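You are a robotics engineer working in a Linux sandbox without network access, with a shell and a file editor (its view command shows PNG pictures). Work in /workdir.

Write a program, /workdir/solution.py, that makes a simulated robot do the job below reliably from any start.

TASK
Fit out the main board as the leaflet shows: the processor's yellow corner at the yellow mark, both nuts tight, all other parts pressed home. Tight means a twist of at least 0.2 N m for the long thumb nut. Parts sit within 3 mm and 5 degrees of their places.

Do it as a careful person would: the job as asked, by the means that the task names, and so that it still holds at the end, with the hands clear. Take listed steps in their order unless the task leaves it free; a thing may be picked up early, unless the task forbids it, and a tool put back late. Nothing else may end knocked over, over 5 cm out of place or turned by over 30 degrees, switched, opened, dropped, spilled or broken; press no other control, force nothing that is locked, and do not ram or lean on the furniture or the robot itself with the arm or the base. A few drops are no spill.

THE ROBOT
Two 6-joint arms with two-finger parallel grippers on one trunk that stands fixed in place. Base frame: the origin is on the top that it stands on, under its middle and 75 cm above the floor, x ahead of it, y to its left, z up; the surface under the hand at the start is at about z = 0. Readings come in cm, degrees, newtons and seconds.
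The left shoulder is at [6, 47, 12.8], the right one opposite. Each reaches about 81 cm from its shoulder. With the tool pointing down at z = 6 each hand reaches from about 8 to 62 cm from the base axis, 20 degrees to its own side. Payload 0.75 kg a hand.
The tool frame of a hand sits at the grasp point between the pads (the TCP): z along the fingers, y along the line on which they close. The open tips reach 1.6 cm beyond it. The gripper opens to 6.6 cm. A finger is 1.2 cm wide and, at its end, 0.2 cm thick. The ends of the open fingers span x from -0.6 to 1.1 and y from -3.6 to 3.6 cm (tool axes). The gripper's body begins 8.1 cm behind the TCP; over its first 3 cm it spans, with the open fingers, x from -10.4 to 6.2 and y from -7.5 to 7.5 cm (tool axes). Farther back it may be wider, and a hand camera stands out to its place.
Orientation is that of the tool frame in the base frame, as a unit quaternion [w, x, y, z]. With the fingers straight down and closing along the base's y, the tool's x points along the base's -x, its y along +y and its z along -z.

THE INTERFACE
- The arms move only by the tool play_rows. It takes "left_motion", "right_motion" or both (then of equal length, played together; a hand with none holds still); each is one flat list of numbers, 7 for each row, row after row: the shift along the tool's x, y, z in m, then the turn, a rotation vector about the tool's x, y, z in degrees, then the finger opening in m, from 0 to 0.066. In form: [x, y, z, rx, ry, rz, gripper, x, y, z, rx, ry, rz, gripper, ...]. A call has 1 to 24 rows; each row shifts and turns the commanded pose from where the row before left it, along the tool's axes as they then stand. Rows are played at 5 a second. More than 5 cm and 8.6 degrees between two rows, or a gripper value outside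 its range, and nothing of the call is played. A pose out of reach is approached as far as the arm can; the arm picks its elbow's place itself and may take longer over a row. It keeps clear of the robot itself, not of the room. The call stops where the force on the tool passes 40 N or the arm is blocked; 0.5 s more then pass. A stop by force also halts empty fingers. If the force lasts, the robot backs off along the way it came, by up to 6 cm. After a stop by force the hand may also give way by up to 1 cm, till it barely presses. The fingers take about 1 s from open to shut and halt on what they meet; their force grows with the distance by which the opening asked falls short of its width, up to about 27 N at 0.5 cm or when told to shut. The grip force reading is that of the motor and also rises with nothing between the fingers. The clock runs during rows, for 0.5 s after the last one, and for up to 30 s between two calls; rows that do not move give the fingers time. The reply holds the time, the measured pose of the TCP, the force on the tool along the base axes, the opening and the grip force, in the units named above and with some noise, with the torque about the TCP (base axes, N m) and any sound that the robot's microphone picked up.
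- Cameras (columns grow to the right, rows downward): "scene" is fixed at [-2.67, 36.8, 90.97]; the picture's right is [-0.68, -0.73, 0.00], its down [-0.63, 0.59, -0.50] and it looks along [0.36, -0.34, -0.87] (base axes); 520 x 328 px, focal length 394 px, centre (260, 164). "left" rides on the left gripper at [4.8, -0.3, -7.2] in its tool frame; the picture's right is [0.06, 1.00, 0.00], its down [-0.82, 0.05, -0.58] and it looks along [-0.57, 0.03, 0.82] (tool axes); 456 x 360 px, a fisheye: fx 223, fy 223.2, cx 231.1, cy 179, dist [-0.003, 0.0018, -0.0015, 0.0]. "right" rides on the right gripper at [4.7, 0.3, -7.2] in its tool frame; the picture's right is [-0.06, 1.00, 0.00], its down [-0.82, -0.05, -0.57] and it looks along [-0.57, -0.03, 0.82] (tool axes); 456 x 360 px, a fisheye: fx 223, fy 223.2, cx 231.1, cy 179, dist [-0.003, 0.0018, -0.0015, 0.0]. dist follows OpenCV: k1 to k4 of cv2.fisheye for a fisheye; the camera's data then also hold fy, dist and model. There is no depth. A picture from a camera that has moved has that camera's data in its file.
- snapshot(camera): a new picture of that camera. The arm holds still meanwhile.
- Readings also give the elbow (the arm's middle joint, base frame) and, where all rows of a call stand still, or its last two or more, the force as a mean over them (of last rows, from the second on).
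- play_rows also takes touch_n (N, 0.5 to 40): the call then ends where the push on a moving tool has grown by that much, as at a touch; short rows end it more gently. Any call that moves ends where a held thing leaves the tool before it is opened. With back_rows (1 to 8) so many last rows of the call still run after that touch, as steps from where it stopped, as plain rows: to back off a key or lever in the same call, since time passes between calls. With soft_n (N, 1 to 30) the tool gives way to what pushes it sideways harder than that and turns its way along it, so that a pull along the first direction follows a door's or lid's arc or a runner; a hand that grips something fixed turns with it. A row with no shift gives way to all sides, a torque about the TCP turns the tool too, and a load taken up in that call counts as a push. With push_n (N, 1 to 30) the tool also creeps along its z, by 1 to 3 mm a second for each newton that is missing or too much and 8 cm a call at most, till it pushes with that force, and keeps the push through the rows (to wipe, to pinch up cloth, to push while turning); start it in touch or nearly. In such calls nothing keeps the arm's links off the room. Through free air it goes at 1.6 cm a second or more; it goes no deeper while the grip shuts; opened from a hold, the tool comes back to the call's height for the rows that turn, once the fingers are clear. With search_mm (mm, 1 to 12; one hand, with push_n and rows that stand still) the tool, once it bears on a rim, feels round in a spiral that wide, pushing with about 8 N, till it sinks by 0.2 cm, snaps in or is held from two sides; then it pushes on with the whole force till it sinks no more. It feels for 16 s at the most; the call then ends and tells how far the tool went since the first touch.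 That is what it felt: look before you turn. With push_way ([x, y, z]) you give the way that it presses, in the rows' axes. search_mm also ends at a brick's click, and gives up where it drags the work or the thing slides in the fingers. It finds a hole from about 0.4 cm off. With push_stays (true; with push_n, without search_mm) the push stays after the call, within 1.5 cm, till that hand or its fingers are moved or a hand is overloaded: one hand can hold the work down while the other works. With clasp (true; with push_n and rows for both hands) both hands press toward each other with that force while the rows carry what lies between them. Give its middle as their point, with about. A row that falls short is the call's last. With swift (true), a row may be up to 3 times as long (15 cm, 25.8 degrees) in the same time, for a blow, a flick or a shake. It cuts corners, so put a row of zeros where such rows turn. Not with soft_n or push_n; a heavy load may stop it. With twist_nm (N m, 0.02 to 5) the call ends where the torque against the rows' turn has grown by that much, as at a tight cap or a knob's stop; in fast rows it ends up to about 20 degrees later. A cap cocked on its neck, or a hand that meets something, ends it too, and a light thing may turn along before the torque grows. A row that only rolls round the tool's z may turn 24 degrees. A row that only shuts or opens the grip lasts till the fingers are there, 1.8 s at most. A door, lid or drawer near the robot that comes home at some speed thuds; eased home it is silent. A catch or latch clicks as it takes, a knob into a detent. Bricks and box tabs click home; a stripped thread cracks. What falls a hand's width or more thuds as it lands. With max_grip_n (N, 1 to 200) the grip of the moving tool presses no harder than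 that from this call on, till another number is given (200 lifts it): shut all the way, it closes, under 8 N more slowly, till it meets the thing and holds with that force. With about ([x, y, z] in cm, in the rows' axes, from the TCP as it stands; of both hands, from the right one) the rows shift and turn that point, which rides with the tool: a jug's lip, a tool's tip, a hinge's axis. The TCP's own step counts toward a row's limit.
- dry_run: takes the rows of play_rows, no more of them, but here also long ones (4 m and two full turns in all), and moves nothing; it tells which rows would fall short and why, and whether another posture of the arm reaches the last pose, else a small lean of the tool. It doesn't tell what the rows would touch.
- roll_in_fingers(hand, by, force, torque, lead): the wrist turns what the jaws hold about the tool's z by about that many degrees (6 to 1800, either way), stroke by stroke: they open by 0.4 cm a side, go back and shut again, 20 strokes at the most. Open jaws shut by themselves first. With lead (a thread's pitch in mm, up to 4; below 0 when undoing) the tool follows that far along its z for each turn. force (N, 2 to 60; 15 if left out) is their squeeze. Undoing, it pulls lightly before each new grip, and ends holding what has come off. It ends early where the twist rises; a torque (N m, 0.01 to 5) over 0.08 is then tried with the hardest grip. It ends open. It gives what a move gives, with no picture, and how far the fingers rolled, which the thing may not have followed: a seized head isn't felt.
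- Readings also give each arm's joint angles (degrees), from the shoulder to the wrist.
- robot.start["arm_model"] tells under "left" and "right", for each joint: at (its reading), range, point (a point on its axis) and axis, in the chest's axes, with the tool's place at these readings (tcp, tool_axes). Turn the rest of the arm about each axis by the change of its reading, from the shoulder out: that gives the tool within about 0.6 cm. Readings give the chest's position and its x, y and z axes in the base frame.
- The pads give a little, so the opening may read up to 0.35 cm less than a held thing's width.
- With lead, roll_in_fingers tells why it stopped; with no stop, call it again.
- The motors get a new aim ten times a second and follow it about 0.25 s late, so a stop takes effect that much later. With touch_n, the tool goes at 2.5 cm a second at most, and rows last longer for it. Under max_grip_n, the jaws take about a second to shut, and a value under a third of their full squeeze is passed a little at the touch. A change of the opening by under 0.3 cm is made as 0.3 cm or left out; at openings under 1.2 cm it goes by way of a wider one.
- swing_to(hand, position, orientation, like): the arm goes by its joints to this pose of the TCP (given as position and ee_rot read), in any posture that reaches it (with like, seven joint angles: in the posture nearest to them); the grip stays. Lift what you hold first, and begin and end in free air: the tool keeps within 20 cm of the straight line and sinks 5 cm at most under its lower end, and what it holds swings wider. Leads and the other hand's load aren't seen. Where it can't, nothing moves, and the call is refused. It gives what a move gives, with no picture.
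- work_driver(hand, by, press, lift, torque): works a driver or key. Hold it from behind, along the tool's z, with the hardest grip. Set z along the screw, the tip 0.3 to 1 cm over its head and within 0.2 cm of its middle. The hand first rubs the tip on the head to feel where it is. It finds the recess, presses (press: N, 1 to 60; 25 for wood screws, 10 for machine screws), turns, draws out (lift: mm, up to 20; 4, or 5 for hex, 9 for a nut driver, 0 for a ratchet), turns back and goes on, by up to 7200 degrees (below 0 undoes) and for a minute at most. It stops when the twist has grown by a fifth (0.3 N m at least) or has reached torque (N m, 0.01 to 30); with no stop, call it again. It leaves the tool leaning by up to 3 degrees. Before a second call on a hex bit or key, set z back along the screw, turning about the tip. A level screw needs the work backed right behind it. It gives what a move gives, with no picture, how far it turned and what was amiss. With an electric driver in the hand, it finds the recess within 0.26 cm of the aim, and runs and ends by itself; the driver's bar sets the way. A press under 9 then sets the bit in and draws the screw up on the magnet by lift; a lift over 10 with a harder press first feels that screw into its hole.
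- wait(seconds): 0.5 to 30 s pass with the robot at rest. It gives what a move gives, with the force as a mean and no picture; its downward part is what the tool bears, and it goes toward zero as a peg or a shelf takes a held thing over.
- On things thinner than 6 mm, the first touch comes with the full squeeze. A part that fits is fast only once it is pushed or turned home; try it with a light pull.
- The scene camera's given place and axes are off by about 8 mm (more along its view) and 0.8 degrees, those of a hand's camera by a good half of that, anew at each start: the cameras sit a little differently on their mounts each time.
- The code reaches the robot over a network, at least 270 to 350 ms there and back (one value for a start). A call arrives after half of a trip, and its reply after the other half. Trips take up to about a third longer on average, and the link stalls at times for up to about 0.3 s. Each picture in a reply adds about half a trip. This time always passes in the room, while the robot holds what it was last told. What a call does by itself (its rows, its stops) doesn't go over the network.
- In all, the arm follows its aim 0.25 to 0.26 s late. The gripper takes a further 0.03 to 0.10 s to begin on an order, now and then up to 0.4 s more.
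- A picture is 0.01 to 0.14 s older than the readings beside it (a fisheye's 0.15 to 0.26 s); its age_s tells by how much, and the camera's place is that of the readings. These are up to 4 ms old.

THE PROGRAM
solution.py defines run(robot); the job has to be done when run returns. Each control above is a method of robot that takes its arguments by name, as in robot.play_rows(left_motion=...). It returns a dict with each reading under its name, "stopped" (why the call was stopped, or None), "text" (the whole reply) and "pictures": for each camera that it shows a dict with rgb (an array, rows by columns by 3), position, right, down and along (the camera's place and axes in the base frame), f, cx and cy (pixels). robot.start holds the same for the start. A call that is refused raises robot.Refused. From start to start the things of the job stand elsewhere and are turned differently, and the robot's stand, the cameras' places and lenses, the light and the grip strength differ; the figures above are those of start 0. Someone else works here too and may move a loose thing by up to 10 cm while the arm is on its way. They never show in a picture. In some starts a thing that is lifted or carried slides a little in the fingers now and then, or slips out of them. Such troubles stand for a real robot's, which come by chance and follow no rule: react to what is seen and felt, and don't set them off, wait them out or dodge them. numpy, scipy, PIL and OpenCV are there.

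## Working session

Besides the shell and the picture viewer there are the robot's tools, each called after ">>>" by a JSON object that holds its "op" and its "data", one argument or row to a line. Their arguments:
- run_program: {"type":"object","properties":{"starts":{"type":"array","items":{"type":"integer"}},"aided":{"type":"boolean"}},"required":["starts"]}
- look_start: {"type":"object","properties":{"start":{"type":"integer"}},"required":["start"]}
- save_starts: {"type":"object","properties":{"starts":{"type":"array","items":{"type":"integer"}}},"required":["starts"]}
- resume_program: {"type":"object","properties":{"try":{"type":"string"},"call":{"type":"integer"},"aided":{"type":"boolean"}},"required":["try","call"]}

Start 0 reads:
time_s: 0.0
left_position: [31.55, 15.78, 22.79]
left_ee_rot: [-0.004, 0.002, 1.0, 0.006]
left_force: [0.4, 0.1, 0.4]
left_ft_torque: [-0.04, 0.03, 0.04]
left_width: 6.59
left_grip_force: 0.0
left_joint angles: [50.7, 9.2, 0.0, 78.3, 0.0, 93.3, 50.5]
left_elbow: [12.7, 38.7, 41.52]
right_position: [32.41, -13.85, 27.28]
right_ee_rot: [-0.003, -0.003, 1.0, -0.005]
right_force: [0.0, 0.4, 0.3]
right_ft_torque: [-0.04, 0.03, 0.03]
right_width: 6.59
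right_grip_force: 0.1
right_joint angles: [51.4, 14.9, 0.0, 61.6, 0.0, 104.2, 51.1]
right_elbow: [14.38, -36.51, 40.3]
chest position: [0.0, 0.0, 12.79]
chest axes: [[1.0, 0.0, 0.0], [0.0, 1.0, 0.0], [0.0, 0.0, 1.0]]
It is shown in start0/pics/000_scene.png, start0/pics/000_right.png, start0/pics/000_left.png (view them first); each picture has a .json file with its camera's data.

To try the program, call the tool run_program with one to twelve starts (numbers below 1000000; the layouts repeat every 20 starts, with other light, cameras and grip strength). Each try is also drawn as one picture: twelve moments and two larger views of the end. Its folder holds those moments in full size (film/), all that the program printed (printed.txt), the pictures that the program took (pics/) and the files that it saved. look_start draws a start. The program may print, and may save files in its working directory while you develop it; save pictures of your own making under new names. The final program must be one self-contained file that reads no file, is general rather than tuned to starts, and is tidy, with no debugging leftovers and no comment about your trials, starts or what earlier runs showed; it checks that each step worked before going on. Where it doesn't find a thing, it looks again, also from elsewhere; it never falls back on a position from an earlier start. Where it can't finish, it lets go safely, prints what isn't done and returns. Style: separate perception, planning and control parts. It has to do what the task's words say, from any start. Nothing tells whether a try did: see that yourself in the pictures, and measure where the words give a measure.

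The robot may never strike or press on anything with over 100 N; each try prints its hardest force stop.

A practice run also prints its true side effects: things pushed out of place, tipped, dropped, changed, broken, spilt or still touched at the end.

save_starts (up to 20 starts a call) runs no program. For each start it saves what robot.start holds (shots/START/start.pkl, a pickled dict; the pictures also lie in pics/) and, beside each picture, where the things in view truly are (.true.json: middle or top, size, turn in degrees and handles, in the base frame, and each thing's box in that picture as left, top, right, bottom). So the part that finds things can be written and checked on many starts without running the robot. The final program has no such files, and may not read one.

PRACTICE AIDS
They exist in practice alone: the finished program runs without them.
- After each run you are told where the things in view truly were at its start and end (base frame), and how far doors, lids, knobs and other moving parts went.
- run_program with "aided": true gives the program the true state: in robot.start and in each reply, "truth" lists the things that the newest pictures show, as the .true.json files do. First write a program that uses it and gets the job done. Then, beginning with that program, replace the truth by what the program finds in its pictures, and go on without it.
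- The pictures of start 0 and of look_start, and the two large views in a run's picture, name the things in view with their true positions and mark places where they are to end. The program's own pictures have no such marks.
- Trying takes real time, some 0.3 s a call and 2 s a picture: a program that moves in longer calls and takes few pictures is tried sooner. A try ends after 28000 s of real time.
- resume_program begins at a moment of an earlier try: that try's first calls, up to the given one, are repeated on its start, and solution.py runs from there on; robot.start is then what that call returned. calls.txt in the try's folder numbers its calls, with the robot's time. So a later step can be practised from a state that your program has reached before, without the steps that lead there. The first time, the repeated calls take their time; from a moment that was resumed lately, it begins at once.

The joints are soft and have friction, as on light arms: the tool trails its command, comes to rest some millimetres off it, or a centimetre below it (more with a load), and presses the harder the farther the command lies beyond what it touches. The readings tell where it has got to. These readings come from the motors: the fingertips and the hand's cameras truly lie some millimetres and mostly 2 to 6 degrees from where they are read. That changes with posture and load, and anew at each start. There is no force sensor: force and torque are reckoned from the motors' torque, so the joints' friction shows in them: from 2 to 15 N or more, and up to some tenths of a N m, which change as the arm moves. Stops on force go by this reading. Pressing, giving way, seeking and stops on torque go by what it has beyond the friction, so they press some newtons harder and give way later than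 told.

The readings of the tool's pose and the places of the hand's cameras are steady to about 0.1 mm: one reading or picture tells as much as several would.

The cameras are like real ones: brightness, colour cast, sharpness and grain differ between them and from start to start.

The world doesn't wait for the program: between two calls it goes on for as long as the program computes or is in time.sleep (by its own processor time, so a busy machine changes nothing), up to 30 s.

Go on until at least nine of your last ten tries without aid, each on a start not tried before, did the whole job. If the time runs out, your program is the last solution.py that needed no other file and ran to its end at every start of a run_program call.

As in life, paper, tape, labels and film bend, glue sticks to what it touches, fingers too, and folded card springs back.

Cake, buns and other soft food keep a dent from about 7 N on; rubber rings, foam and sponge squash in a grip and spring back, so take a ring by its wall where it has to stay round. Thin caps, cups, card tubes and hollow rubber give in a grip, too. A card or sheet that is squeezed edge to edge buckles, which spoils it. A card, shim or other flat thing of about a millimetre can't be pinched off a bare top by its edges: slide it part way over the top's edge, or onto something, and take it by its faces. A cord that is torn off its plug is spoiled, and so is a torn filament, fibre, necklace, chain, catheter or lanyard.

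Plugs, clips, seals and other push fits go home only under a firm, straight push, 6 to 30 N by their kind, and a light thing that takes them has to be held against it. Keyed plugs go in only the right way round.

```bash
cd /workdir && ls -laR . | head -50 && cat start0/pics/*.json && nproc && free -g && python3 -c "import cv2, numpy, scipy; print(cv2.__version__, numpy.__version__, scipy.__version__)"
```

```text
.:
total 16
drwxr-xr-x  4 agent agent 4096 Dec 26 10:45 .
drwxr-xr-x 22 root  root  4096 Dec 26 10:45 ..
drwxr-xr-x  2 agent agent 4096 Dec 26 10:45 pics
drwxr-xr-x  3 agent agent 4096 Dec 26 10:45 start0

./pics:
total 8
drwxr-xr-x 2 agent agent 4096 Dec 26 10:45 .
drwxr-xr-x 4 agent agent 4096 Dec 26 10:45 ..

./start0:
total 12
drwxr-xr-x 3 agent agent 4096 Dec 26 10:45 .
drwxr-xr-x 4 agent agent 4096 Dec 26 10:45 ..
drwxr-xr-x 2 agent agent 4096 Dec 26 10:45 pics

./start0/pics:
total 872
drwxr-xr-x 2 agent agent   4096 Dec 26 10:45 .
drwxr-xr-x 3 agent agent   4096 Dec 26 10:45 ..
-rw-r--r-- 1 agent agent    268 Jan  1  1970 000_left.json
-rw-r--r-- 1 agent agent 268866 Jan  1  1970 000_left.png
-rw-r--r-- 1 agent agent    268 Jan  1  1970 000_right.json
-rw-r--r-- 1 agent agent 276211 Jan  1  1970 000_right.png
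-rw-r--r-- 1 agent agent    192 Jan  1  1970 000_scene.json
-rw-r--r-- 1 agent agent 319561 Jan  1  1970 000_scene.png
{"position": [26.83, 15.42, 29.98], "right": [-0.0556, 0.9984, 0.0123], "down": [0.8216, 0.0388, 0.5686], "along": [0.5673, 0.0416, -0.8225], "f": 223.0, "cx": 231.1, "cy": 179.0, "fy": 223.2, "dist": [-0.003, 0.0018, -0.0015, 0.0], "model": "fisheye", "age_s": 0.201}{"position": [27.74, -13.54, 34.58], "right": [0.055, 0.9984, -0.0117], "down": [0.8212, -0.0385, 0.5693], "along": [0.568, -0.041, -0.8221], "f": 223.0, "cx": 231.1, "cy": 179.0, "fy": 223.2, "dist": [-0.003, 0.0018, -0.0015, 0.0], "model": "fisheye", "age_s": 0.155}{"position": [-2.67, 36.8, 90.97], "right": [-0.6818, -0.7315, 0.0], "down": [-0.6341, 0.591, -0.4986], "along": [0.3648, -0.34, -0.8668], "f": 394.2, "cx": 260.0, "cy": 164.0, "age_s": 0.061}2
               total        used        free      shared  buff/cache   available
Mem:               3           0           3           0           0           3
Swap:              0           0           0
4.12.0 2.3.5 1.16.1
```

View /workdir/start0/pics/000_scene.png

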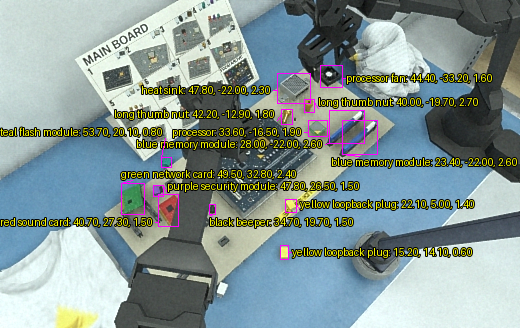

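View /workdir/start0/pics/000_right.png

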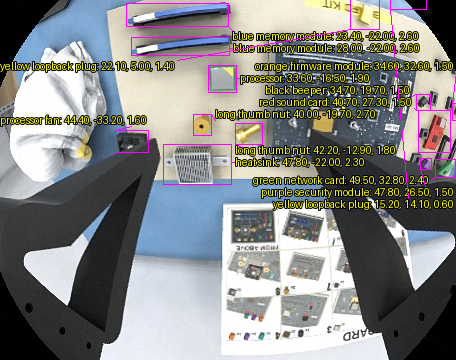

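View /workdir/start0/pics/000_left.png

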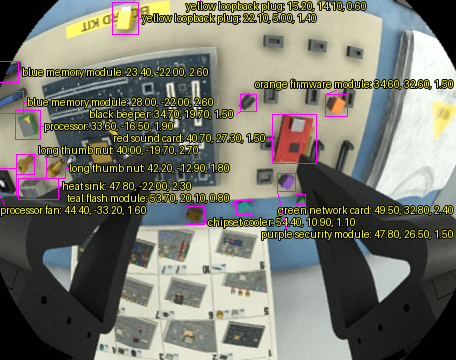

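>>> {"op": "save_starts", "data": {
  "starts": [0,1,2,3,4,5,6,7,8,9,10,11,12,13,14,15,16,17,18,19]
}}

```text
shots/0: start.pkl, pics/000_scene.true.json, pics/000_right.true.json, pics/000_left.true.json
shots/1: start.pkl, pics/000_scene.true.json, pics/000_right.true.json, pics/000_left.true.json
shots/2: start.pkl, pics/000_scene.true.json, pics/000_right.true.json, pics/000_left.true.json
shots/3: start.pkl, pics/000_scene.true.json, pics/000_right.true.json, pics/000_left.true.json
shots/4: start.pkl, pics/000_scene.true.json, pics/000_right.true.json, pics/000_left.true.json
shots/5: start.pkl, pics/000_scene.true.json, pics/000_right.true.json, pics/000_left.true.json
shots/6: start.pkl, pics/000_scene.true.json, pics/000_right.true.json, pics/000_left.true.json
shots/7: start.pkl, pics/000_scene.true.json, pics/000_right.true.json, pics/000_left.true.json
shots/8: start.pkl, pics/000_scene.true.json, pics/000_right.true.json, pics/000_left.true.json
shots/9: start.pkl, pics/000_scene.true.json, pics/000_right.true.json, pics/000_left.true.json
shots/10: start.pkl, pics/000_scene.true.json, pics/000_right.true.json, pics/000_left.true.json
shots/11: start.pkl, pics/000_scene.true.json, pics/000_right.true.json, pics/000_left.true.json
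shots/12: start.pkl, pics/000_scene.true.json, pics/000_right.true.json, pics/000_left.true.json
shots/13: start.pkl, pics/000_scene.true.json, pics/000_right.true.json, pics/000_left.true.json
shots/14: start.pkl, pics/000_scene.true.json, pics/000_right.true.json, pics/000_left.true.json
shots/15: start.pkl, pics/000_scene.true.json, pics/000_right.true.json, pics/000_left.true.json
shots/16: start.pkl, pics/000_scene.true.json, pics/000_right.true.json, pics/000_left.true.json
shots/17: start.pkl, pics/000_scene.true.json, pics/000_right.true.json, pics/000_left.true.json
shots/18: start.pkl, pics/000_scene.true.json, pics/000_right.true.json, pics/000_left.true.json
shots/19: start.pkl, pics/000_scene.true.json, pics/000_right.true.json, pics/000_left.true.json
```

```bash
cd /workdir && ls -R shots/0 && cat shots/0/pics/000_scene.true.json && python3 -c "
import pickle
s=pickle.load(open('shots/0/start.pkl','rb'))
for k,v in s.items():
    if k=='pictures':
        for c,p in v.items(): print(c,{a:(b if a!='rgb' else b.shape) for a,b in p.items()})
    else: print(k,repr(v))
"
```

```text
shots/0:
pics
start.pkl

shots/0/pics:
000_left.json
000_left.png
000_left.true.json
000_right.json
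000_right.png
000_right.true.json
000_scene.json
000_scene.png
000_scene.true.json
{"time_s": 0.0, "things": [{"name": "processor", "centre": [33.6, -16.5, 1.9], "size": [3.8, 3.8, 0.5], "yaw": -90.0, "tilt": 0, "foot_top_z": [1.6, 2.1], "box": [308, 120, 327, 136]}, {"name": "heat sink", "centre": [47.8, -22.0, 2.3], "size": [12.0, 6.0, 3.0], "yaw": -90.0, "tilt": 0, "foot_top_z": [0.8, 3.8], "box": [277, 73, 310, 103]}, {"name": "processor fan", "centre": [44.4, -33.2, 1.6], "size": [5.4, 5.4, 1.5], "yaw": 83.0, "tilt": 0, "foot_top_z": [0.8, 2.3], "box": [320, 65, 342, 87]}, {"name": "long thumb nut", "centre": [42.2, -12.9, 1.8], "size": [2.3, 2.3, 3.7], "yaw": 117.0, "tilt": 80, "foot_top_z": [0.3, 3.2], "box": [281, 109, 292, 124]}, {"name": "blue memory module", "centre": [28.0, -22.0, 2.6], "size": [13.3, 0.7, 3.3], "yaw": -90.0, "tilt": 0, "foot_top_z": [1.0, 4.3], "box": [329, 110, 364, 143]}, {"name": "long thumb nut", "centre": [40.0, -19.7, 2.7], "size": [2.3, 2.3, 3.7], "yaw": -90.0, "tilt": 0, "foot_top_z": [0.8, 4.5], "box": [304, 99, 314, 112]}, {"name": "blue memory module", "centre": [23.4, -22.0, 2.6], "size": [13.3, 0.7, 3.3], "yaw": -90.0, "tilt": 0, "foot_top_z": [1.0, 4.3], "box": [342, 120, 377, 154]}, {"name": "green network card", "centre": [49.5, 32.8, 2.4], "size": [1.7, 7.6, 5.4], "yaw": -168.0, "tilt": 79, "foot_top_z": [0.1, 4.8], "box": [121, 183, 144, 214]}, {"name": "red sound card", "centre": [40.7, 27.3, 1.5], "size": [1.7, 7.6, 5.4], "yaw": 84.0, "tilt": 87, "foot_top_z": [0.5, 2.5], "box": [158, 194, 178, 226]}, {"name": "chipset cooler", "centre": [54.4, 10.9, 1.1], "size": [2.4, 2.4, 2.1], "yaw": 148.0, "tilt": 0, "foot_top_z": [0.0, 2.1]}, {"name": "black beeper", "centre": [34.7, 19.7, 1.5], "size": [1.4, 1.4, 2.1], "yaw": 50.0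, "tilt": 90, "foot_top_z": [0.7, 2.3], "box": [209, 204, 215, 214]}, {"name": "orange firmware module", "centre": [34.6, 32.6, 1.5], "size": [1.4, 2.2, 2.3], "yaw": -106.0, "tilt": 90, "foot_top_z": [0.8, 2.2]}, {"name": "purple security module", "centre": [47.8, 26.5, 1.5], "size": [1.4, 2.2, 2.3], "yaw": -114.0, "tilt": 90, "foot_top_z": [0.8, 2.2], "box": [153, 185, 163, 196]}, {"name": "teal flash module", "centre": [53.7, 20.1, 0.8], "size": [1.4, 2.2, 2.3], "yaw": 39.0, "tilt": 59, "foot_top_z": [-0.4, 2.0], "box": [161, 157, 171, 167]}, {"name": "yellow loopback plug", "centre": [15.2, 14.1, 0.6], "size": [1.7, 1.2, 3.1], "yaw": -133.0, "tilt": 90, "foot_top_z": [0.0, 1.2], "box": [280, 245, 288, 259]}, {"name": "yellow loopback plug", "centre": [22.1, 5.0, 1.4], "size": [1.7, 1.2, 3.1], "yaw": 77.0, "tilt": 90, "foot_top_z": [0.8, 2.0], "box": [285, 199, 296, 212]}]}stopped None
text 'time_s: 0.0\nleft_position: [31.55, 15.78, 22.79]\nleft_ee_rot: [-0.004, 0.002, 1.0, 0.006]\nleft_force: [0.4, 0.1, 0.4]\nleft_ft_torque: [-0.04, 0.03, 0.04]\nleft_width: 6.59\nleft_grip_force: 0.0\nleft_joint angles: [50.7, 9.2, 0.0, 78.3, 0.0, 93.3, 50.5]\nleft_elbow: [12.7, 38.7, 41.52]\nright_position: [32.41, -13.85, 27.28]\nright_ee_rot: [-0.003, -0.003, 1.0, -0.005]\nright_force: [0.0, 0.4, 0.3]\nright_ft_torque: [-0.04, 0.03, 0.03]\nright_width: 6.59\nright_grip_force: 0.1\nright_joint angles: [51.4, 14.9, 0.0, 61.6, 0.0, 104.2, 51.1]\nright_elbow: [14.38, -36.51, 40.3]\nchest position: [0.0, 0.0, 12.79]\nchest axes: [[1.0, 0.0, 0.0], [0.0, 1.0, 0.0], [0.0, 0.0, 1.0]]'
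time_s 0.0
left_position [31.55, 15.78, 22.79]
left_ee_rot [-0.004, 0.002, 1.0, 0.006]
left_force [0.4, 0.1, 0.4]
left_ft_torque [-0.04, 0.03, 0.04]
left_width 6.59
left_grip_force 0.0
left_joint angles [50.7, 9.2, 0.0, 78.3, 0.0, 93.3, 50.5]
left_elbow [12.7, 38.7, 41.52]
right_position [32.41, -13.85, 27.28]
right_ee_rot [-0.003, -0.003, 1.0, -0.005]
right_force [0.0, 0.4, 0.3]
right_ft_torque [-0.04, 0.03, 0.03]
right_width 6.59
right_grip_force 0.1
right_joint angles [51.4, 14.9, 0.0, 61.6, 0.0, 104.2, 51.1]
right_elbow [14.38, -36.51, 40.3]
chest position [0.0, 0.0, 12.79]
chest axes [[1.0, 0.0, 0.0], [0.0, 1.0, 0.0], [0.0, 0.0, 1.0]]
scene {'position': array([-2.67, 36.8 , 90.97]), 'right': array([-0.6818, -0.7315,  0.    ]), 'down': array([-0.6341,  0.591 , -0.4986]), 'along': array([ 0.3648, -0.34  , -0.8668]), 'f': 394.2, 'cx': 260.0, 'cy': 164.0, 'age_s': 0.061, 'rgb': (328, 520, 3)}
right {'position': array([ 27.74, -13.54,  34.58]), 'right': array([ 0.055 ,  0.9984, -0.0117]), 'down': array([ 0.8212, -0.0385,  0.5693]), 'along': array([ 0.568 , -0.041 , -0.8221]), 'f': 223.0, 'cx': 231.1, 'cy': 179.0, 'fy': 223.2, 'dist': array([-0.003 ,  0.0018, -0.0015,  0.    ]), 'model': 'fisheye', 'age_s': 0.155, 'rgb': (360, 456, 3)}
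left {'position': array([26.83, 15.42, 29.98]), 'right': array([-0.0556,  0.9984,  0.0123]), 'down': array([0.8216, 0.0388, 0.5686]), 'along': array([ 0.5673,  0.0416, -0.8225]), 'f': 223.0, 'cx': 231.1, 'cy': 179.0, 'fy': 223.2, 'dist': array([-0.003 ,  0.0018, -0.0015,  0.    ]), 'model': 'fisheye', 'age_s': 0.201, 'rgb': (360, 456, 3)}
arm_model {'left': {'at': [50.74, 9.18, 0.0, 78.34, -0.04, 93.34, 50.46], 'range': [[-175.0, 175.0], [-104.0, 70.0], [0.0, 0.0], [2.0, 178.0], [-175.0, 175.0], [-105.0, 126.0], [-175.0, 175.0]], 'point': [[6.0, 47.0, -4.8], [6.0, 47.0, 0.0], [6.0, 47.0, 0.0], [12.75, 38.74, 28.67], [25.39, 23.27, 29.53], [31.72, 15.54, 29.97], [31.62, 15.66, 19.49]], 'axis': [[0.0, 0.0, -1.0], [0.7743, 0.6328, 0.0], [0.0, 0.0, 0.0], [0.7743, 0.6328, 0.0], [-0.6322, 0.7736, -0.0432], [0.7743, 0.6329, 0.0007], [0.0089, -0.012, 0.9999]], 'slides': [False, False, False, False, False, False, False], 'tcp': [31.55, 15.78, 9.99], 'tool_axes': [[-1.0, 0.004, 0.0082], [0.0041, 0.9999, 0.012], [-0.0081, 0.012, -0.9999]]}, 'right': {'at': [51.43, 14.94, 0.0, 61.59, -0.02, 104.24, 51.11], 'range': [[-175.0, 175.0], [-104.0, 70.0], [0.0, 0.0], [2.0, 178.0], [-175.0, 175.0], [-105.0, 126.0], [-175.0, 175.0]], 'point': [[6.0, -47.0, -4.8], [6.0, -47.0, 0.0], [6.0, -47.0, 0.0], [14.41, -36.45, 27.45], [26.54, -21.25, 32.11], [32.6, -13.65, 34.44], [32.51, -13.76, 23.97]], 'axis': [[0.0, 0.0, 1.0], [-0.7818, 0.6235, 0.0], [0.0, 0.0, 0.0], [-0.7818, 0.6235, 0.0], [0.6063, 0.7603, 0.233], [-0.7818, 0.6235, -0.0003], [-0.0082, -0.0106, -0.9999]], 'slides': [False, False, False, False, False, False, False], 'tcp': [32.44, -13.86, 14.47], 'tool_axes': [[-1.0, -0.0047, 0.0074], [-0.0047, 0.9999, -0.0106], [-0.0074, -0.0106, -0.9999]]}}
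```

```bash
cd /workdir && mkdir -p v && python3 -c "
from PIL import Image
im=Image.open('shots/0/pics/000_scene.png'); im.resize((1560,984),Image.LANCZOS).save('v/a.png')
im=Image.open('shots/0/pics/000_right.png').rotate(180); im.resize((1368,1080),Image.LANCZOS).save('v/b.png')
im=Image.open('shots/0/pics/000_left.png').rotate(180); im.resize((1368,1080),Image.LANCZOS).save('v/c.png')
"
```

```text
(no output)
```

View /workdir/v/a.png

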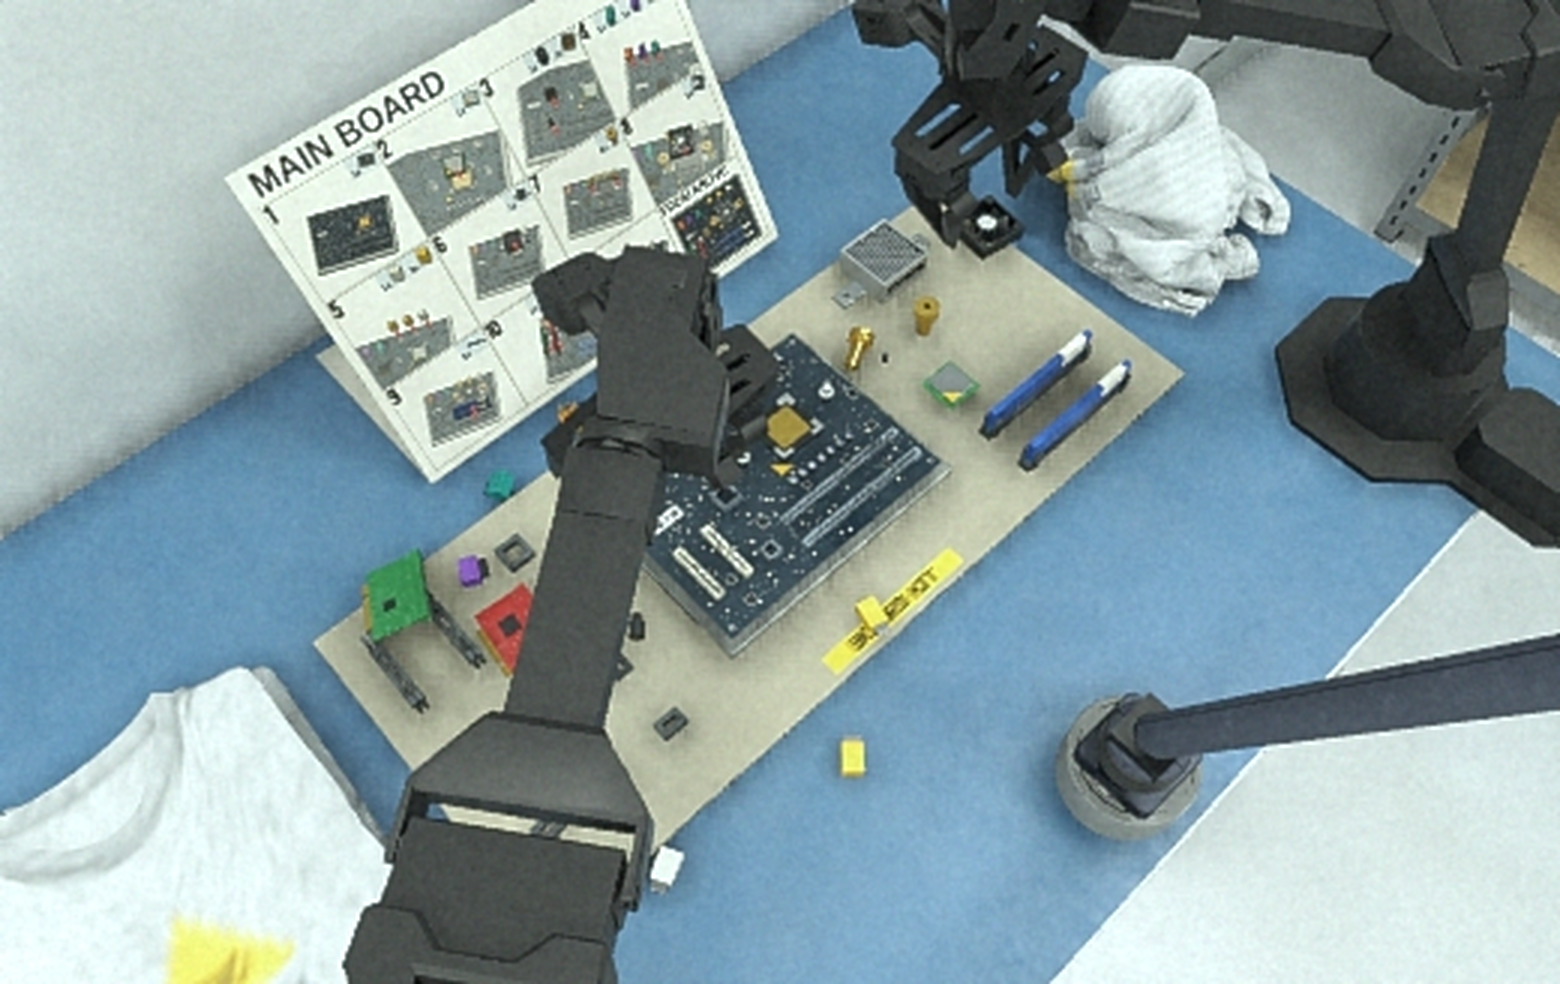

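View /workdir/v/b.png

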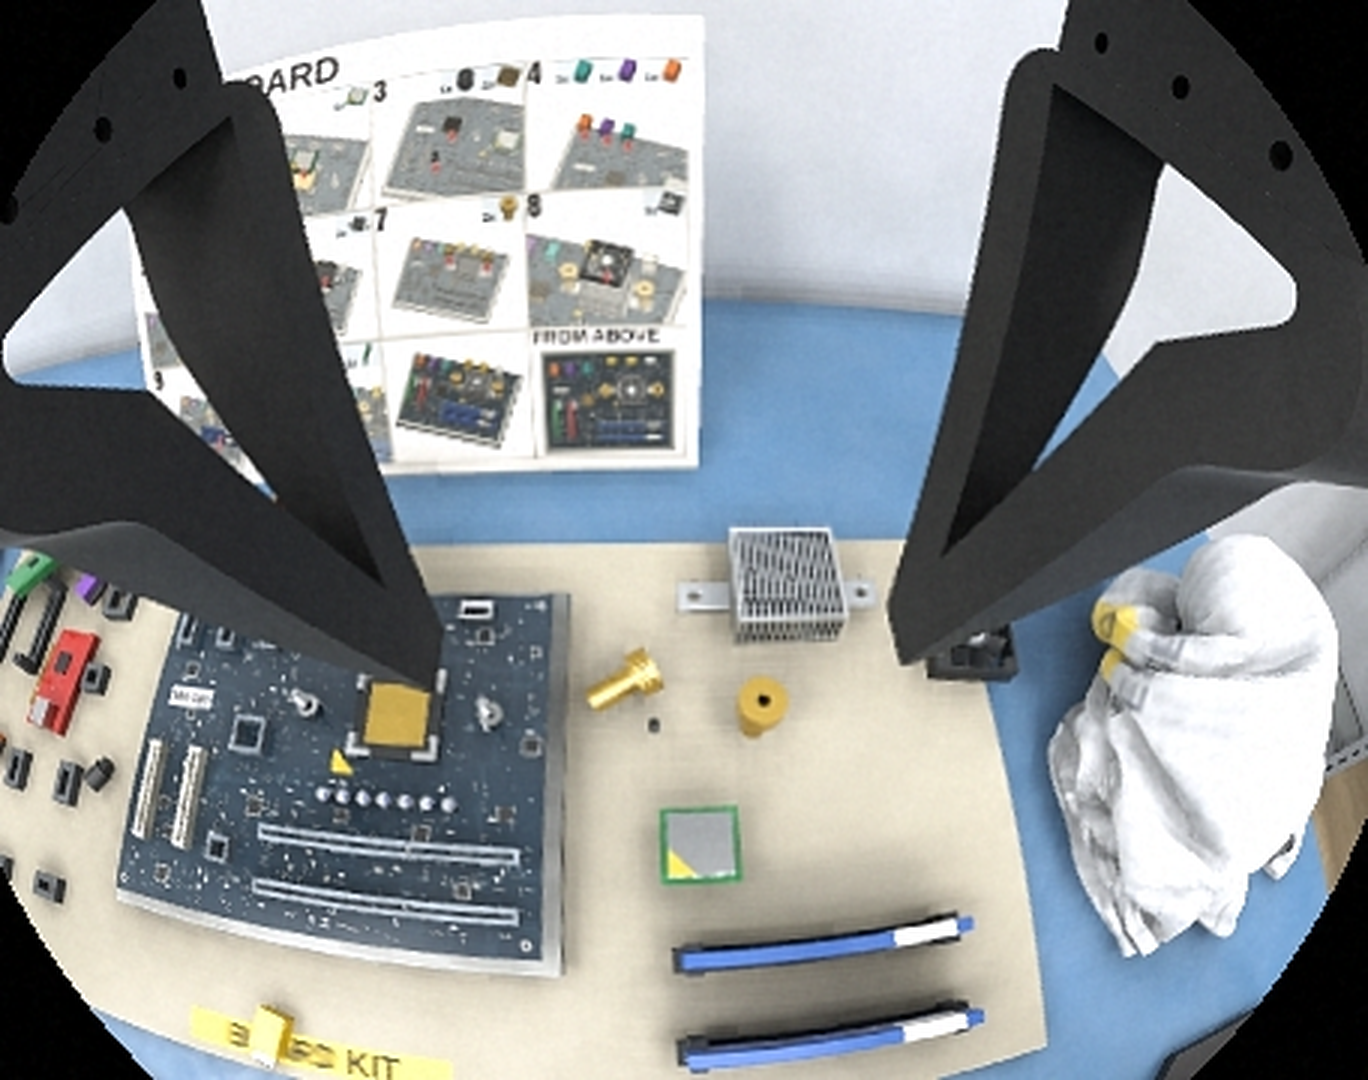

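View /workdir/v/c.png

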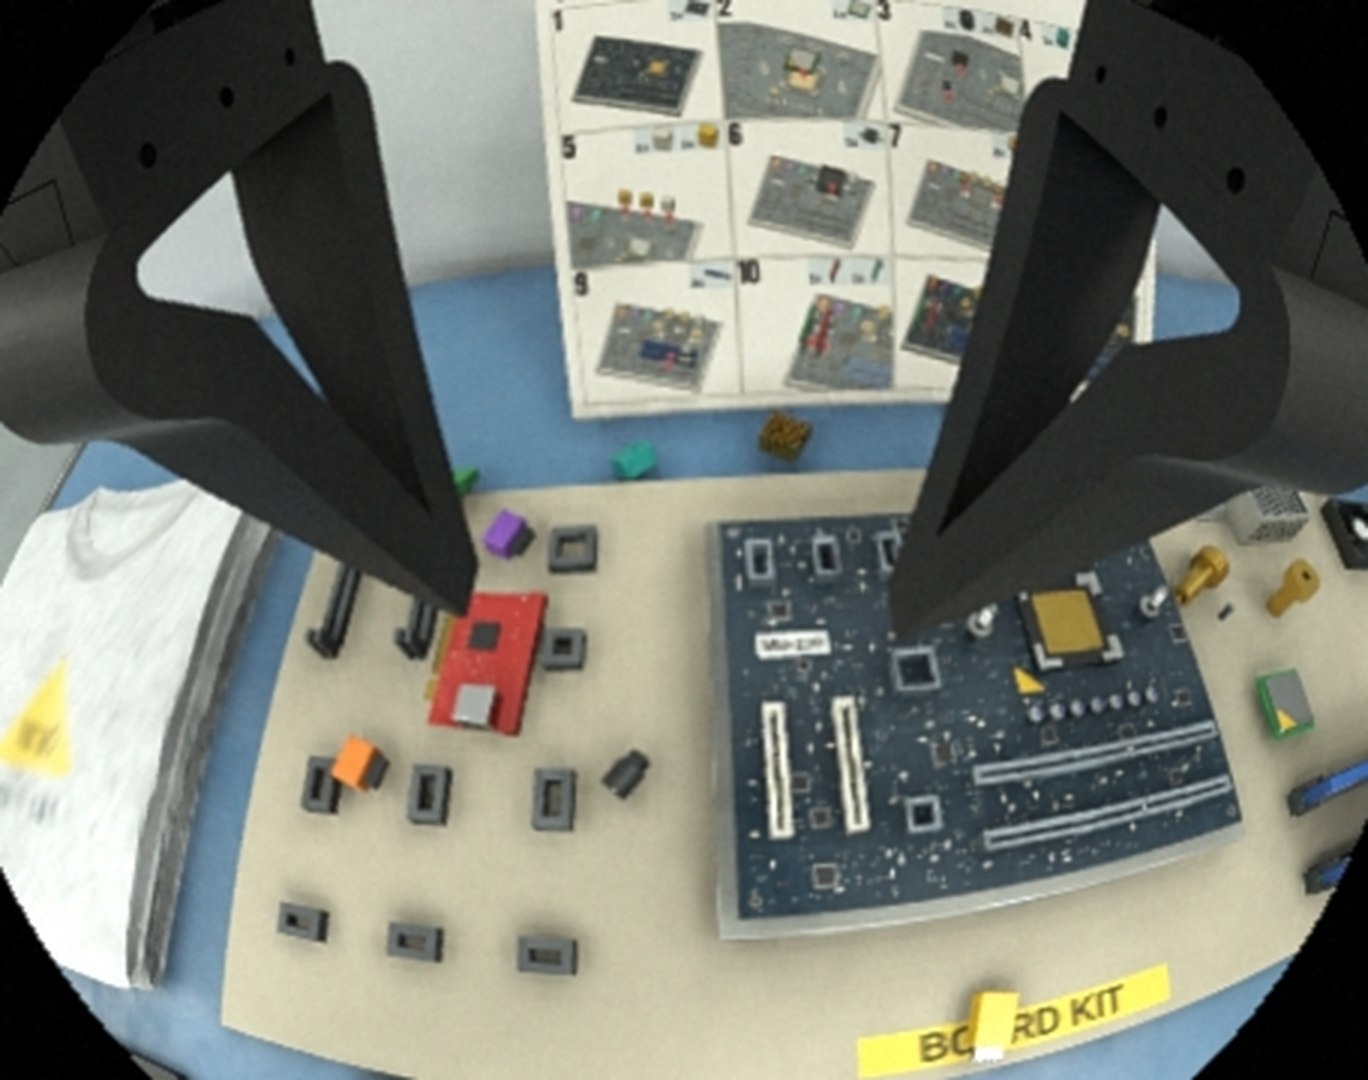

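```bash
cd /workdir && python3 -c "
from PIL import Image, ImageDraw
for k in range(2):
    M=Image.new('RGB',(520*3,328*4))
    for i in range(12):
        s=k*12+i
        if s>19: break
        im=Image.open(f'shots/{s}/pics/000_scene.png').convert('RGB'); ImageDraw.Draw(im).text((5,5),str(s),fill='red')
        M.paste(im,((i%3)*520,(i//3)*328))
    M.save(f'v/m{k}.png')
import json
for s in range(20):
    T={}
    print('---',s)
    for c in ['scene','left','right']:
        for t in json.load(open(f'shots/{s}/pics/000_{c}.true.json'))['things']:
            T[(t['name'],tuple(t['centre']))]=t
    if s<4:
      for k in sorted(T): t=T[k]; print(k,t['size'],t['yaw'],t['tilt'],t['foot_top_z'])
    else: print(len(T), [(k[0],T[k]['tilt']) for k in sorted(T) if T[k]['tilt']>3])
"
```

```text
--- 0
('black beeper', (34.7, 19.7, 1.5)) [1.4, 1.4, 2.1] 50.0 90 [0.7, 2.3]
('blue memory module', (23.4, -22.0, 2.6)) [13.3, 0.7, 3.3] -90.0 0 [1.0, 4.3]
('blue memory module', (28.0, -22.0, 2.6)) [13.3, 0.7, 3.3] -90.0 0 [1.0, 4.3]
('chipset cooler', (54.4, 10.9, 1.1)) [2.4, 2.4, 2.1] 148.0 0 [0.0, 2.1]
('green network card', (49.5, 32.8, 2.4)) [1.7, 7.6, 5.4] -168.0 79 [0.1, 4.8]
('heat sink', (47.8, -22.0, 2.3)) [12.0, 6.0, 3.0] -90.0 0 [0.8, 3.8]
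('long thumb nut', (40.0, -19.7, 2.7)) [2.3, 2.3, 3.7] -90.0 0 [0.8, 4.5]
('long thumb nut', (42.2, -12.9, 1.8)) [2.3, 2.3, 3.7] 117.0 80 [0.3, 3.2]
('orange firmware module', (34.6, 32.6, 1.5)) [1.4, 2.2, 2.3] -106.0 90 [0.8, 2.2]
('processor', (33.6, -16.5, 1.9)) [3.8, 3.8, 0.5] -90.0 0 [1.6, 2.1]
('processor fan', (44.4, -33.2, 1.6)) [5.4, 5.4, 1.5] 83.0 0 [0.8, 2.3]
('purple security module', (47.8, 26.5, 1.5)) [1.4, 2.2, 2.3] -114.0 90 [0.8, 2.2]
('red sound card', (40.7, 27.3, 1.5)) [1.7, 7.6, 5.4] 84.0 87 [0.5, 2.5]
('teal flash module', (53.7, 20.1, 0.8)) [1.4, 2.2, 2.3] 39.0 59 [-0.4, 2.0]
('yellow loopback plug', (15.2, 14.1, 0.6)) [1.7, 1.2, 3.1] -133.0 90 [0.0, 1.2]
('yellow loopback plug', (22.1, 5.0, 1.4)) [1.7, 1.2, 3.1] 77.0 90 [0.8, 2.0]
--- 1
('black beeper', (41.3, 18.5, 1.5)) [1.4, 1.4, 2.1] -23.0 90 [0.7, 2.3]
('blue memory module', (23.4, -22.0, 2.6)) [13.3, 0.7, 3.3] -90.0 0 [1.0, 4.3]
('blue memory module', (28.0, -22.0, 2.6)) [13.3, 0.7, 3.3] -90.0 0 [1.0, 4.3]
('chipset cooler', (49.9, 25.9, 1.9)) [2.4, 2.4, 2.1] -124.0 0 [0.8, 2.9]
('green network card', (37.5, 34.5, 1.6)) [1.7, 7.6, 5.4] -168.0 90 [0.8, 2.5]
('heat sink', (49.2, -29.5, 2.3)) [12.0, 6.0, 3.0] 105.0 0 [0.8, 3.8]
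('long thumb nut', (38.0, -17.3, 1.8)) [2.3, 2.3, 3.7] -148.0 80 [0.3, 3.2]
('long thumb nut', (41.1, -12.3, 1.8)) [2.3, 2.3, 3.7] 82.0 80 [0.3, 3.2]
('orange firmware module', (31.0, 30.4, 1.5)) [1.4, 2.2, 2.3] 153.0 90 [0.8, 2.2]
('processor', (33.6, -16.5, 1.9)) [3.8, 3.8, 0.5] -90.0 0 [1.6, 2.1]
('processor fan', (37.5, -28.5, 1.6)) [5.4, 5.4, 1.5] -90.0 0 [0.8, 2.3]
('purple security module', (50.8, 31.8, 1.5)) [1.4, 2.2, 2.3] -177.0 90 [0.8, 2.2]
('red sound card', (37.7, 24.8, 2.0)) [1.7, 7.6, 5.4] 88.0 74 [0.4, 3.7]
('teal flash module', (55.0, 22.2, 0.7)) [1.4, 2.2, 2.3] 94.0 90 [0.0, 1.4]
('yellow loopback plug', (21.2, 32.0, 1.4)) [1.7, 1.2, 3.1] 0.0 90 [0.8, 2.0]
('yellow loopback plug', (21.5, 24.8, 1.4)) [1.7, 1.2, 3.1] -117.0 90 [0.8, 2.0]
--- 2
('black beeper', (55.9, 22.1, 0.7)) [1.4, 1.4, 2.1] -145.0 90 [0.0, 1.4]
('blue memory module', (23.4, -22.0, 2.6)) [13.3, 0.7, 3.3] -90.0 0 [1.0, 4.3]
('blue memory module', (28.0, -22.0, 2.6)) [13.3, 0.7, 3.3] -90.0 0 [1.0, 4.3]
('chipset cooler', (44.4, 24.0, 1.9)) [2.4, 2.4, 2.1] -105.0 0 [0.8, 2.9]
('green network card', (52.5, 30.1, 1.4)) [1.7, 7.6, 5.4] 0.0 98 [0.0, 2.8]
('heat sink', (52.9, -22.2, 2.1)) [12.0, 6.0, 3.0] -95.0 12 [-0.1, 4.3]
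('long thumb nut', (40.0, -19.7, 2.7)) [2.3, 2.3, 3.7] -90.0 0 [0.8, 4.5]
('long thumb nut', (43.3, -13.4, 1.8)) [2.3, 2.3, 3.7] -148.0 80 [0.3, 3.2]
('orange firmware module', (36.6, 34.2, 1.5)) [1.4, 2.2, 2.3] 134.0 90 [0.8, 2.2]
('processor', (33.6, -16.5, 1.9)) [3.8, 3.8, 0.5] -90.0 0 [1.6, 2.1]
('processor fan', (33.8, -26.3, 1.6)) [5.4, 5.4, 1.5] 56.0 0 [0.8, 2.3]
('purple security module', (30.9, 31.2, 1.5)) [1.4, 2.2, 2.3] -78.0 90 [0.8, 2.2]
('red sound card', (38.2, 26.8, 1.5)) [1.7, 7.6, 5.4] -38.0 87 [0.5, 2.5]
('teal flash module', (54.2, 4.2, 0.7)) [1.4, 2.2, 2.3] -15.0 90 [0.0, 1.4]
('yellow loopback plug', (16.5, 14.4, 0.6)) [1.7, 1.2, 3.1] -166.0 90 [0.0, 1.2]
('yellow loopback plug', (16.9, 20.6, 0.6)) [1.7, 1.2, 3.1] 3.0 90 [0.0, 1.2]
--- 3
('black beeper', (50.5, 1.0, 1.5)) [1.4, 1.4, 2.1] -80.0 90 [0.7, 2.3]
('blue memory module', (23.4, -22.0, 2.6)) [13.3, 0.7, 3.3] -90.0 0 [1.0, 4.3]
('blue memory module', (28.0, -22.0, 2.6)) [13.3, 0.7, 3.3] -90.0 0 [1.0, 4.3]
('chipset cooler', (55.1, 18.6, 1.2)) [2.4, 2.4, 2.1] -173.0 90 [0.0, 2.4]
('green network card', (44.5, 36.0, 3.7)) [1.7, 7.6, 5.4] -90.0 1 [1.0, 6.4]
('heat sink', (53.7, -27.0, 2.1)) [12.0, 6.0, 3.0] 129.0 8 [-0.2, 4.4]
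('long thumb nut', (43.8, -18.3, 1.8)) [2.3, 2.3, 3.7] 98.0 80 [0.3, 3.2]
('long thumb nut', (44.7, -13.5, 1.8)) [2.3, 2.3, 3.7] -91.0 80 [0.3, 3.2]
('orange firmware module', (47.4, 26.5, 1.5)) [1.4, 2.2, 2.3] -164.0 90 [0.8, 2.2]
('processor', (33.6, -16.5, 1.9)) [3.8, 3.8, 0.5] -90.0 0 [1.6, 2.1]
('processor fan', (39.0, -32.8, 1.6)) [5.4, 5.4, 1.5] -95.0 0 [0.8, 2.3]
('purple security module', (36.8, 30.8, 1.5)) [1.4, 2.2, 2.3] -166.0 90 [0.8, 2.2]
('red sound card', (53.7, 33.8, 1.2)) [1.7, 7.6, 5.4] 0.0 94 [0.0, 2.4]
('teal flash module', (54.3, 1.7, 0.7)) [1.4, 2.2, 2.3] -57.0 90 [0.0, 1.4]
('yellow loopback plug', (20.7, 30.9, 1.4)) [1.7, 1.2, 3.1] 29.0 90 [0.8, 2.0]
('yellow loopback plug', (21.9, 1.2, 1.4)) [1.7, 1.2, 3.1] 48.0 90 [0.8, 2.0]
--- 4
16 [('black beeper', 90), ('green network card', 85), ('long thumb nut', 80), ('orange firmware module', 90), ('purple security module', 90), ('red sound card', 87), ('teal flash module', 90), ('yellow loopback plug', 90), ('yellow loopback plug', 90)]
--- 5
16 [('black beeper', 90), ('green network card', 129), ('heat sink', 6), ('long thumb nut', 80), ('orange firmware module', 90), ('purple security module', 90), ('teal flash module', 90), ('yellow loopback plug', 90), ('yellow loopback plug', 90)]
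--- 6
16 [('black beeper', 90), ('chipset cooler', 90), ('long thumb nut', 80), ('orange firmware module', 90), ('purple security module', 55), ('red sound card', 91), ('teal flash module', 90), ('yellow loopback plug', 90), ('yellow loopback plug', 90)]
--- 7
16 [('black beeper', 90), ('chipset cooler', 50), ('green network card', 100), ('long thumb nut', 80), ('orange firmware module', 90), ('purple security module', 90), ('red sound card', 87), ('teal flash module', 88), ('yellow loopback plug', 90), ('yellow loopback plug', 90)]
--- 8
16 [('black beeper', 90), ('green network card', 86), ('long thumb nut', 80), ('long thumb nut', 80), ('orange firmware module', 90), ('purple security module', 90), ('red sound card', 87), ('teal flash module', 90), ('yellow loopback plug', 90), ('yellow loopback plug', 90)]
--- 9
16 [('black beeper', 90), ('chipset cooler', 90), ('green network card', 87), ('orange firmware module', 90), ('purple security module', 90), ('teal flash module', 90), ('yellow loopback plug', 90), ('yellow loopback plug', 90)]
--- 10
16 [('black beeper', 90), ('chipset cooler', 90), ('green network card', 87), ('long thumb nut', 80), ('orange firmware module', 103), ('purple security module', 56), ('red sound card', 89), ('teal flash module', 90), ('yellow loopback plug', 103), ('yellow loopback plug', 90)]
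--- 11
16 [('black beeper', 90), ('green network card', 64), ('long thumb nut', 80), ('long thumb nut', 80), ('orange firmware module', 90), ('purple security module', 90), ('red sound card', 99), ('teal flash module', 90), ('yellow loopback plug', 90), ('yellow loopback plug', 90)]
--- 12
16 [('black beeper', 90), ('green network card', 93), ('long thumb nut', 80), ('orange firmware module', 90), ('purple security module', 90), ('red sound card', 87), ('teal flash module', 90), ('yellow loopback plug', 90), ('yellow loopback plug', 90)]
--- 13
16 [('black beeper', 90), ('orange firmware module', 90), ('purple security module', 57), ('red sound card', 87), ('teal flash module', 90), ('yellow loopback plug', 113), ('yellow loopback plug', 90)]
--- 14
16 [('black beeper', 90), ('heat sink', 9), ('long thumb nut', 80), ('long thumb nut', 80), ('orange firmware module', 90), ('purple security module', 90), ('teal flash module', 90), ('yellow loopback plug', 90), ('yellow loopback plug', 90)]
--- 15
16 [('black beeper', 90), ('chipset cooler', 90), ('green network card', 98), ('heat sink', 6), ('long thumb nut', 80), ('long thumb nut', 80), ('orange firmware module', 90), ('purple security module', 90), ('red sound card', 96), ('teal flash module', 90), ('yellow loopback plug', 90), ('yellow loopback plug', 90)]
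--- 16
16 [('black beeper', 90), ('green network card', 57), ('heat sink', 8), ('long thumb nut', 80), ('long thumb nut', 80), ('orange firmware module', 90), ('purple security module', 90), ('red sound card', 88), ('teal flash module', 180), ('yellow loopback plug', 90), ('yellow loopback plug', 90)]
--- 17
16 [('black beeper', 90), ('green network card', 111), ('orange firmware module', 90), ('purple security module', 90), ('teal flash module', 90), ('yellow loopback plug', 111), ('yellow loopback plug', 90)]
--- 18
16 [('black beeper', 90), ('orange firmware module', 90), ('purple security module', 90), ('red sound card', 84), ('teal flash module', 93), ('yellow loopback plug', 90), ('yellow loopback plug', 90)]
--- 19
16 [('black beeper', 90), ('chipset cooler', 90), ('green network card', 87), ('heat sink', 9), ('long thumb nut', 80), ('orange firmware module', 90), ('purple security module', 90), ('red sound card', 87), ('teal flash module', 90), ('yellow loopback plug', 90), ('yellow loopback plug', 90)]
```

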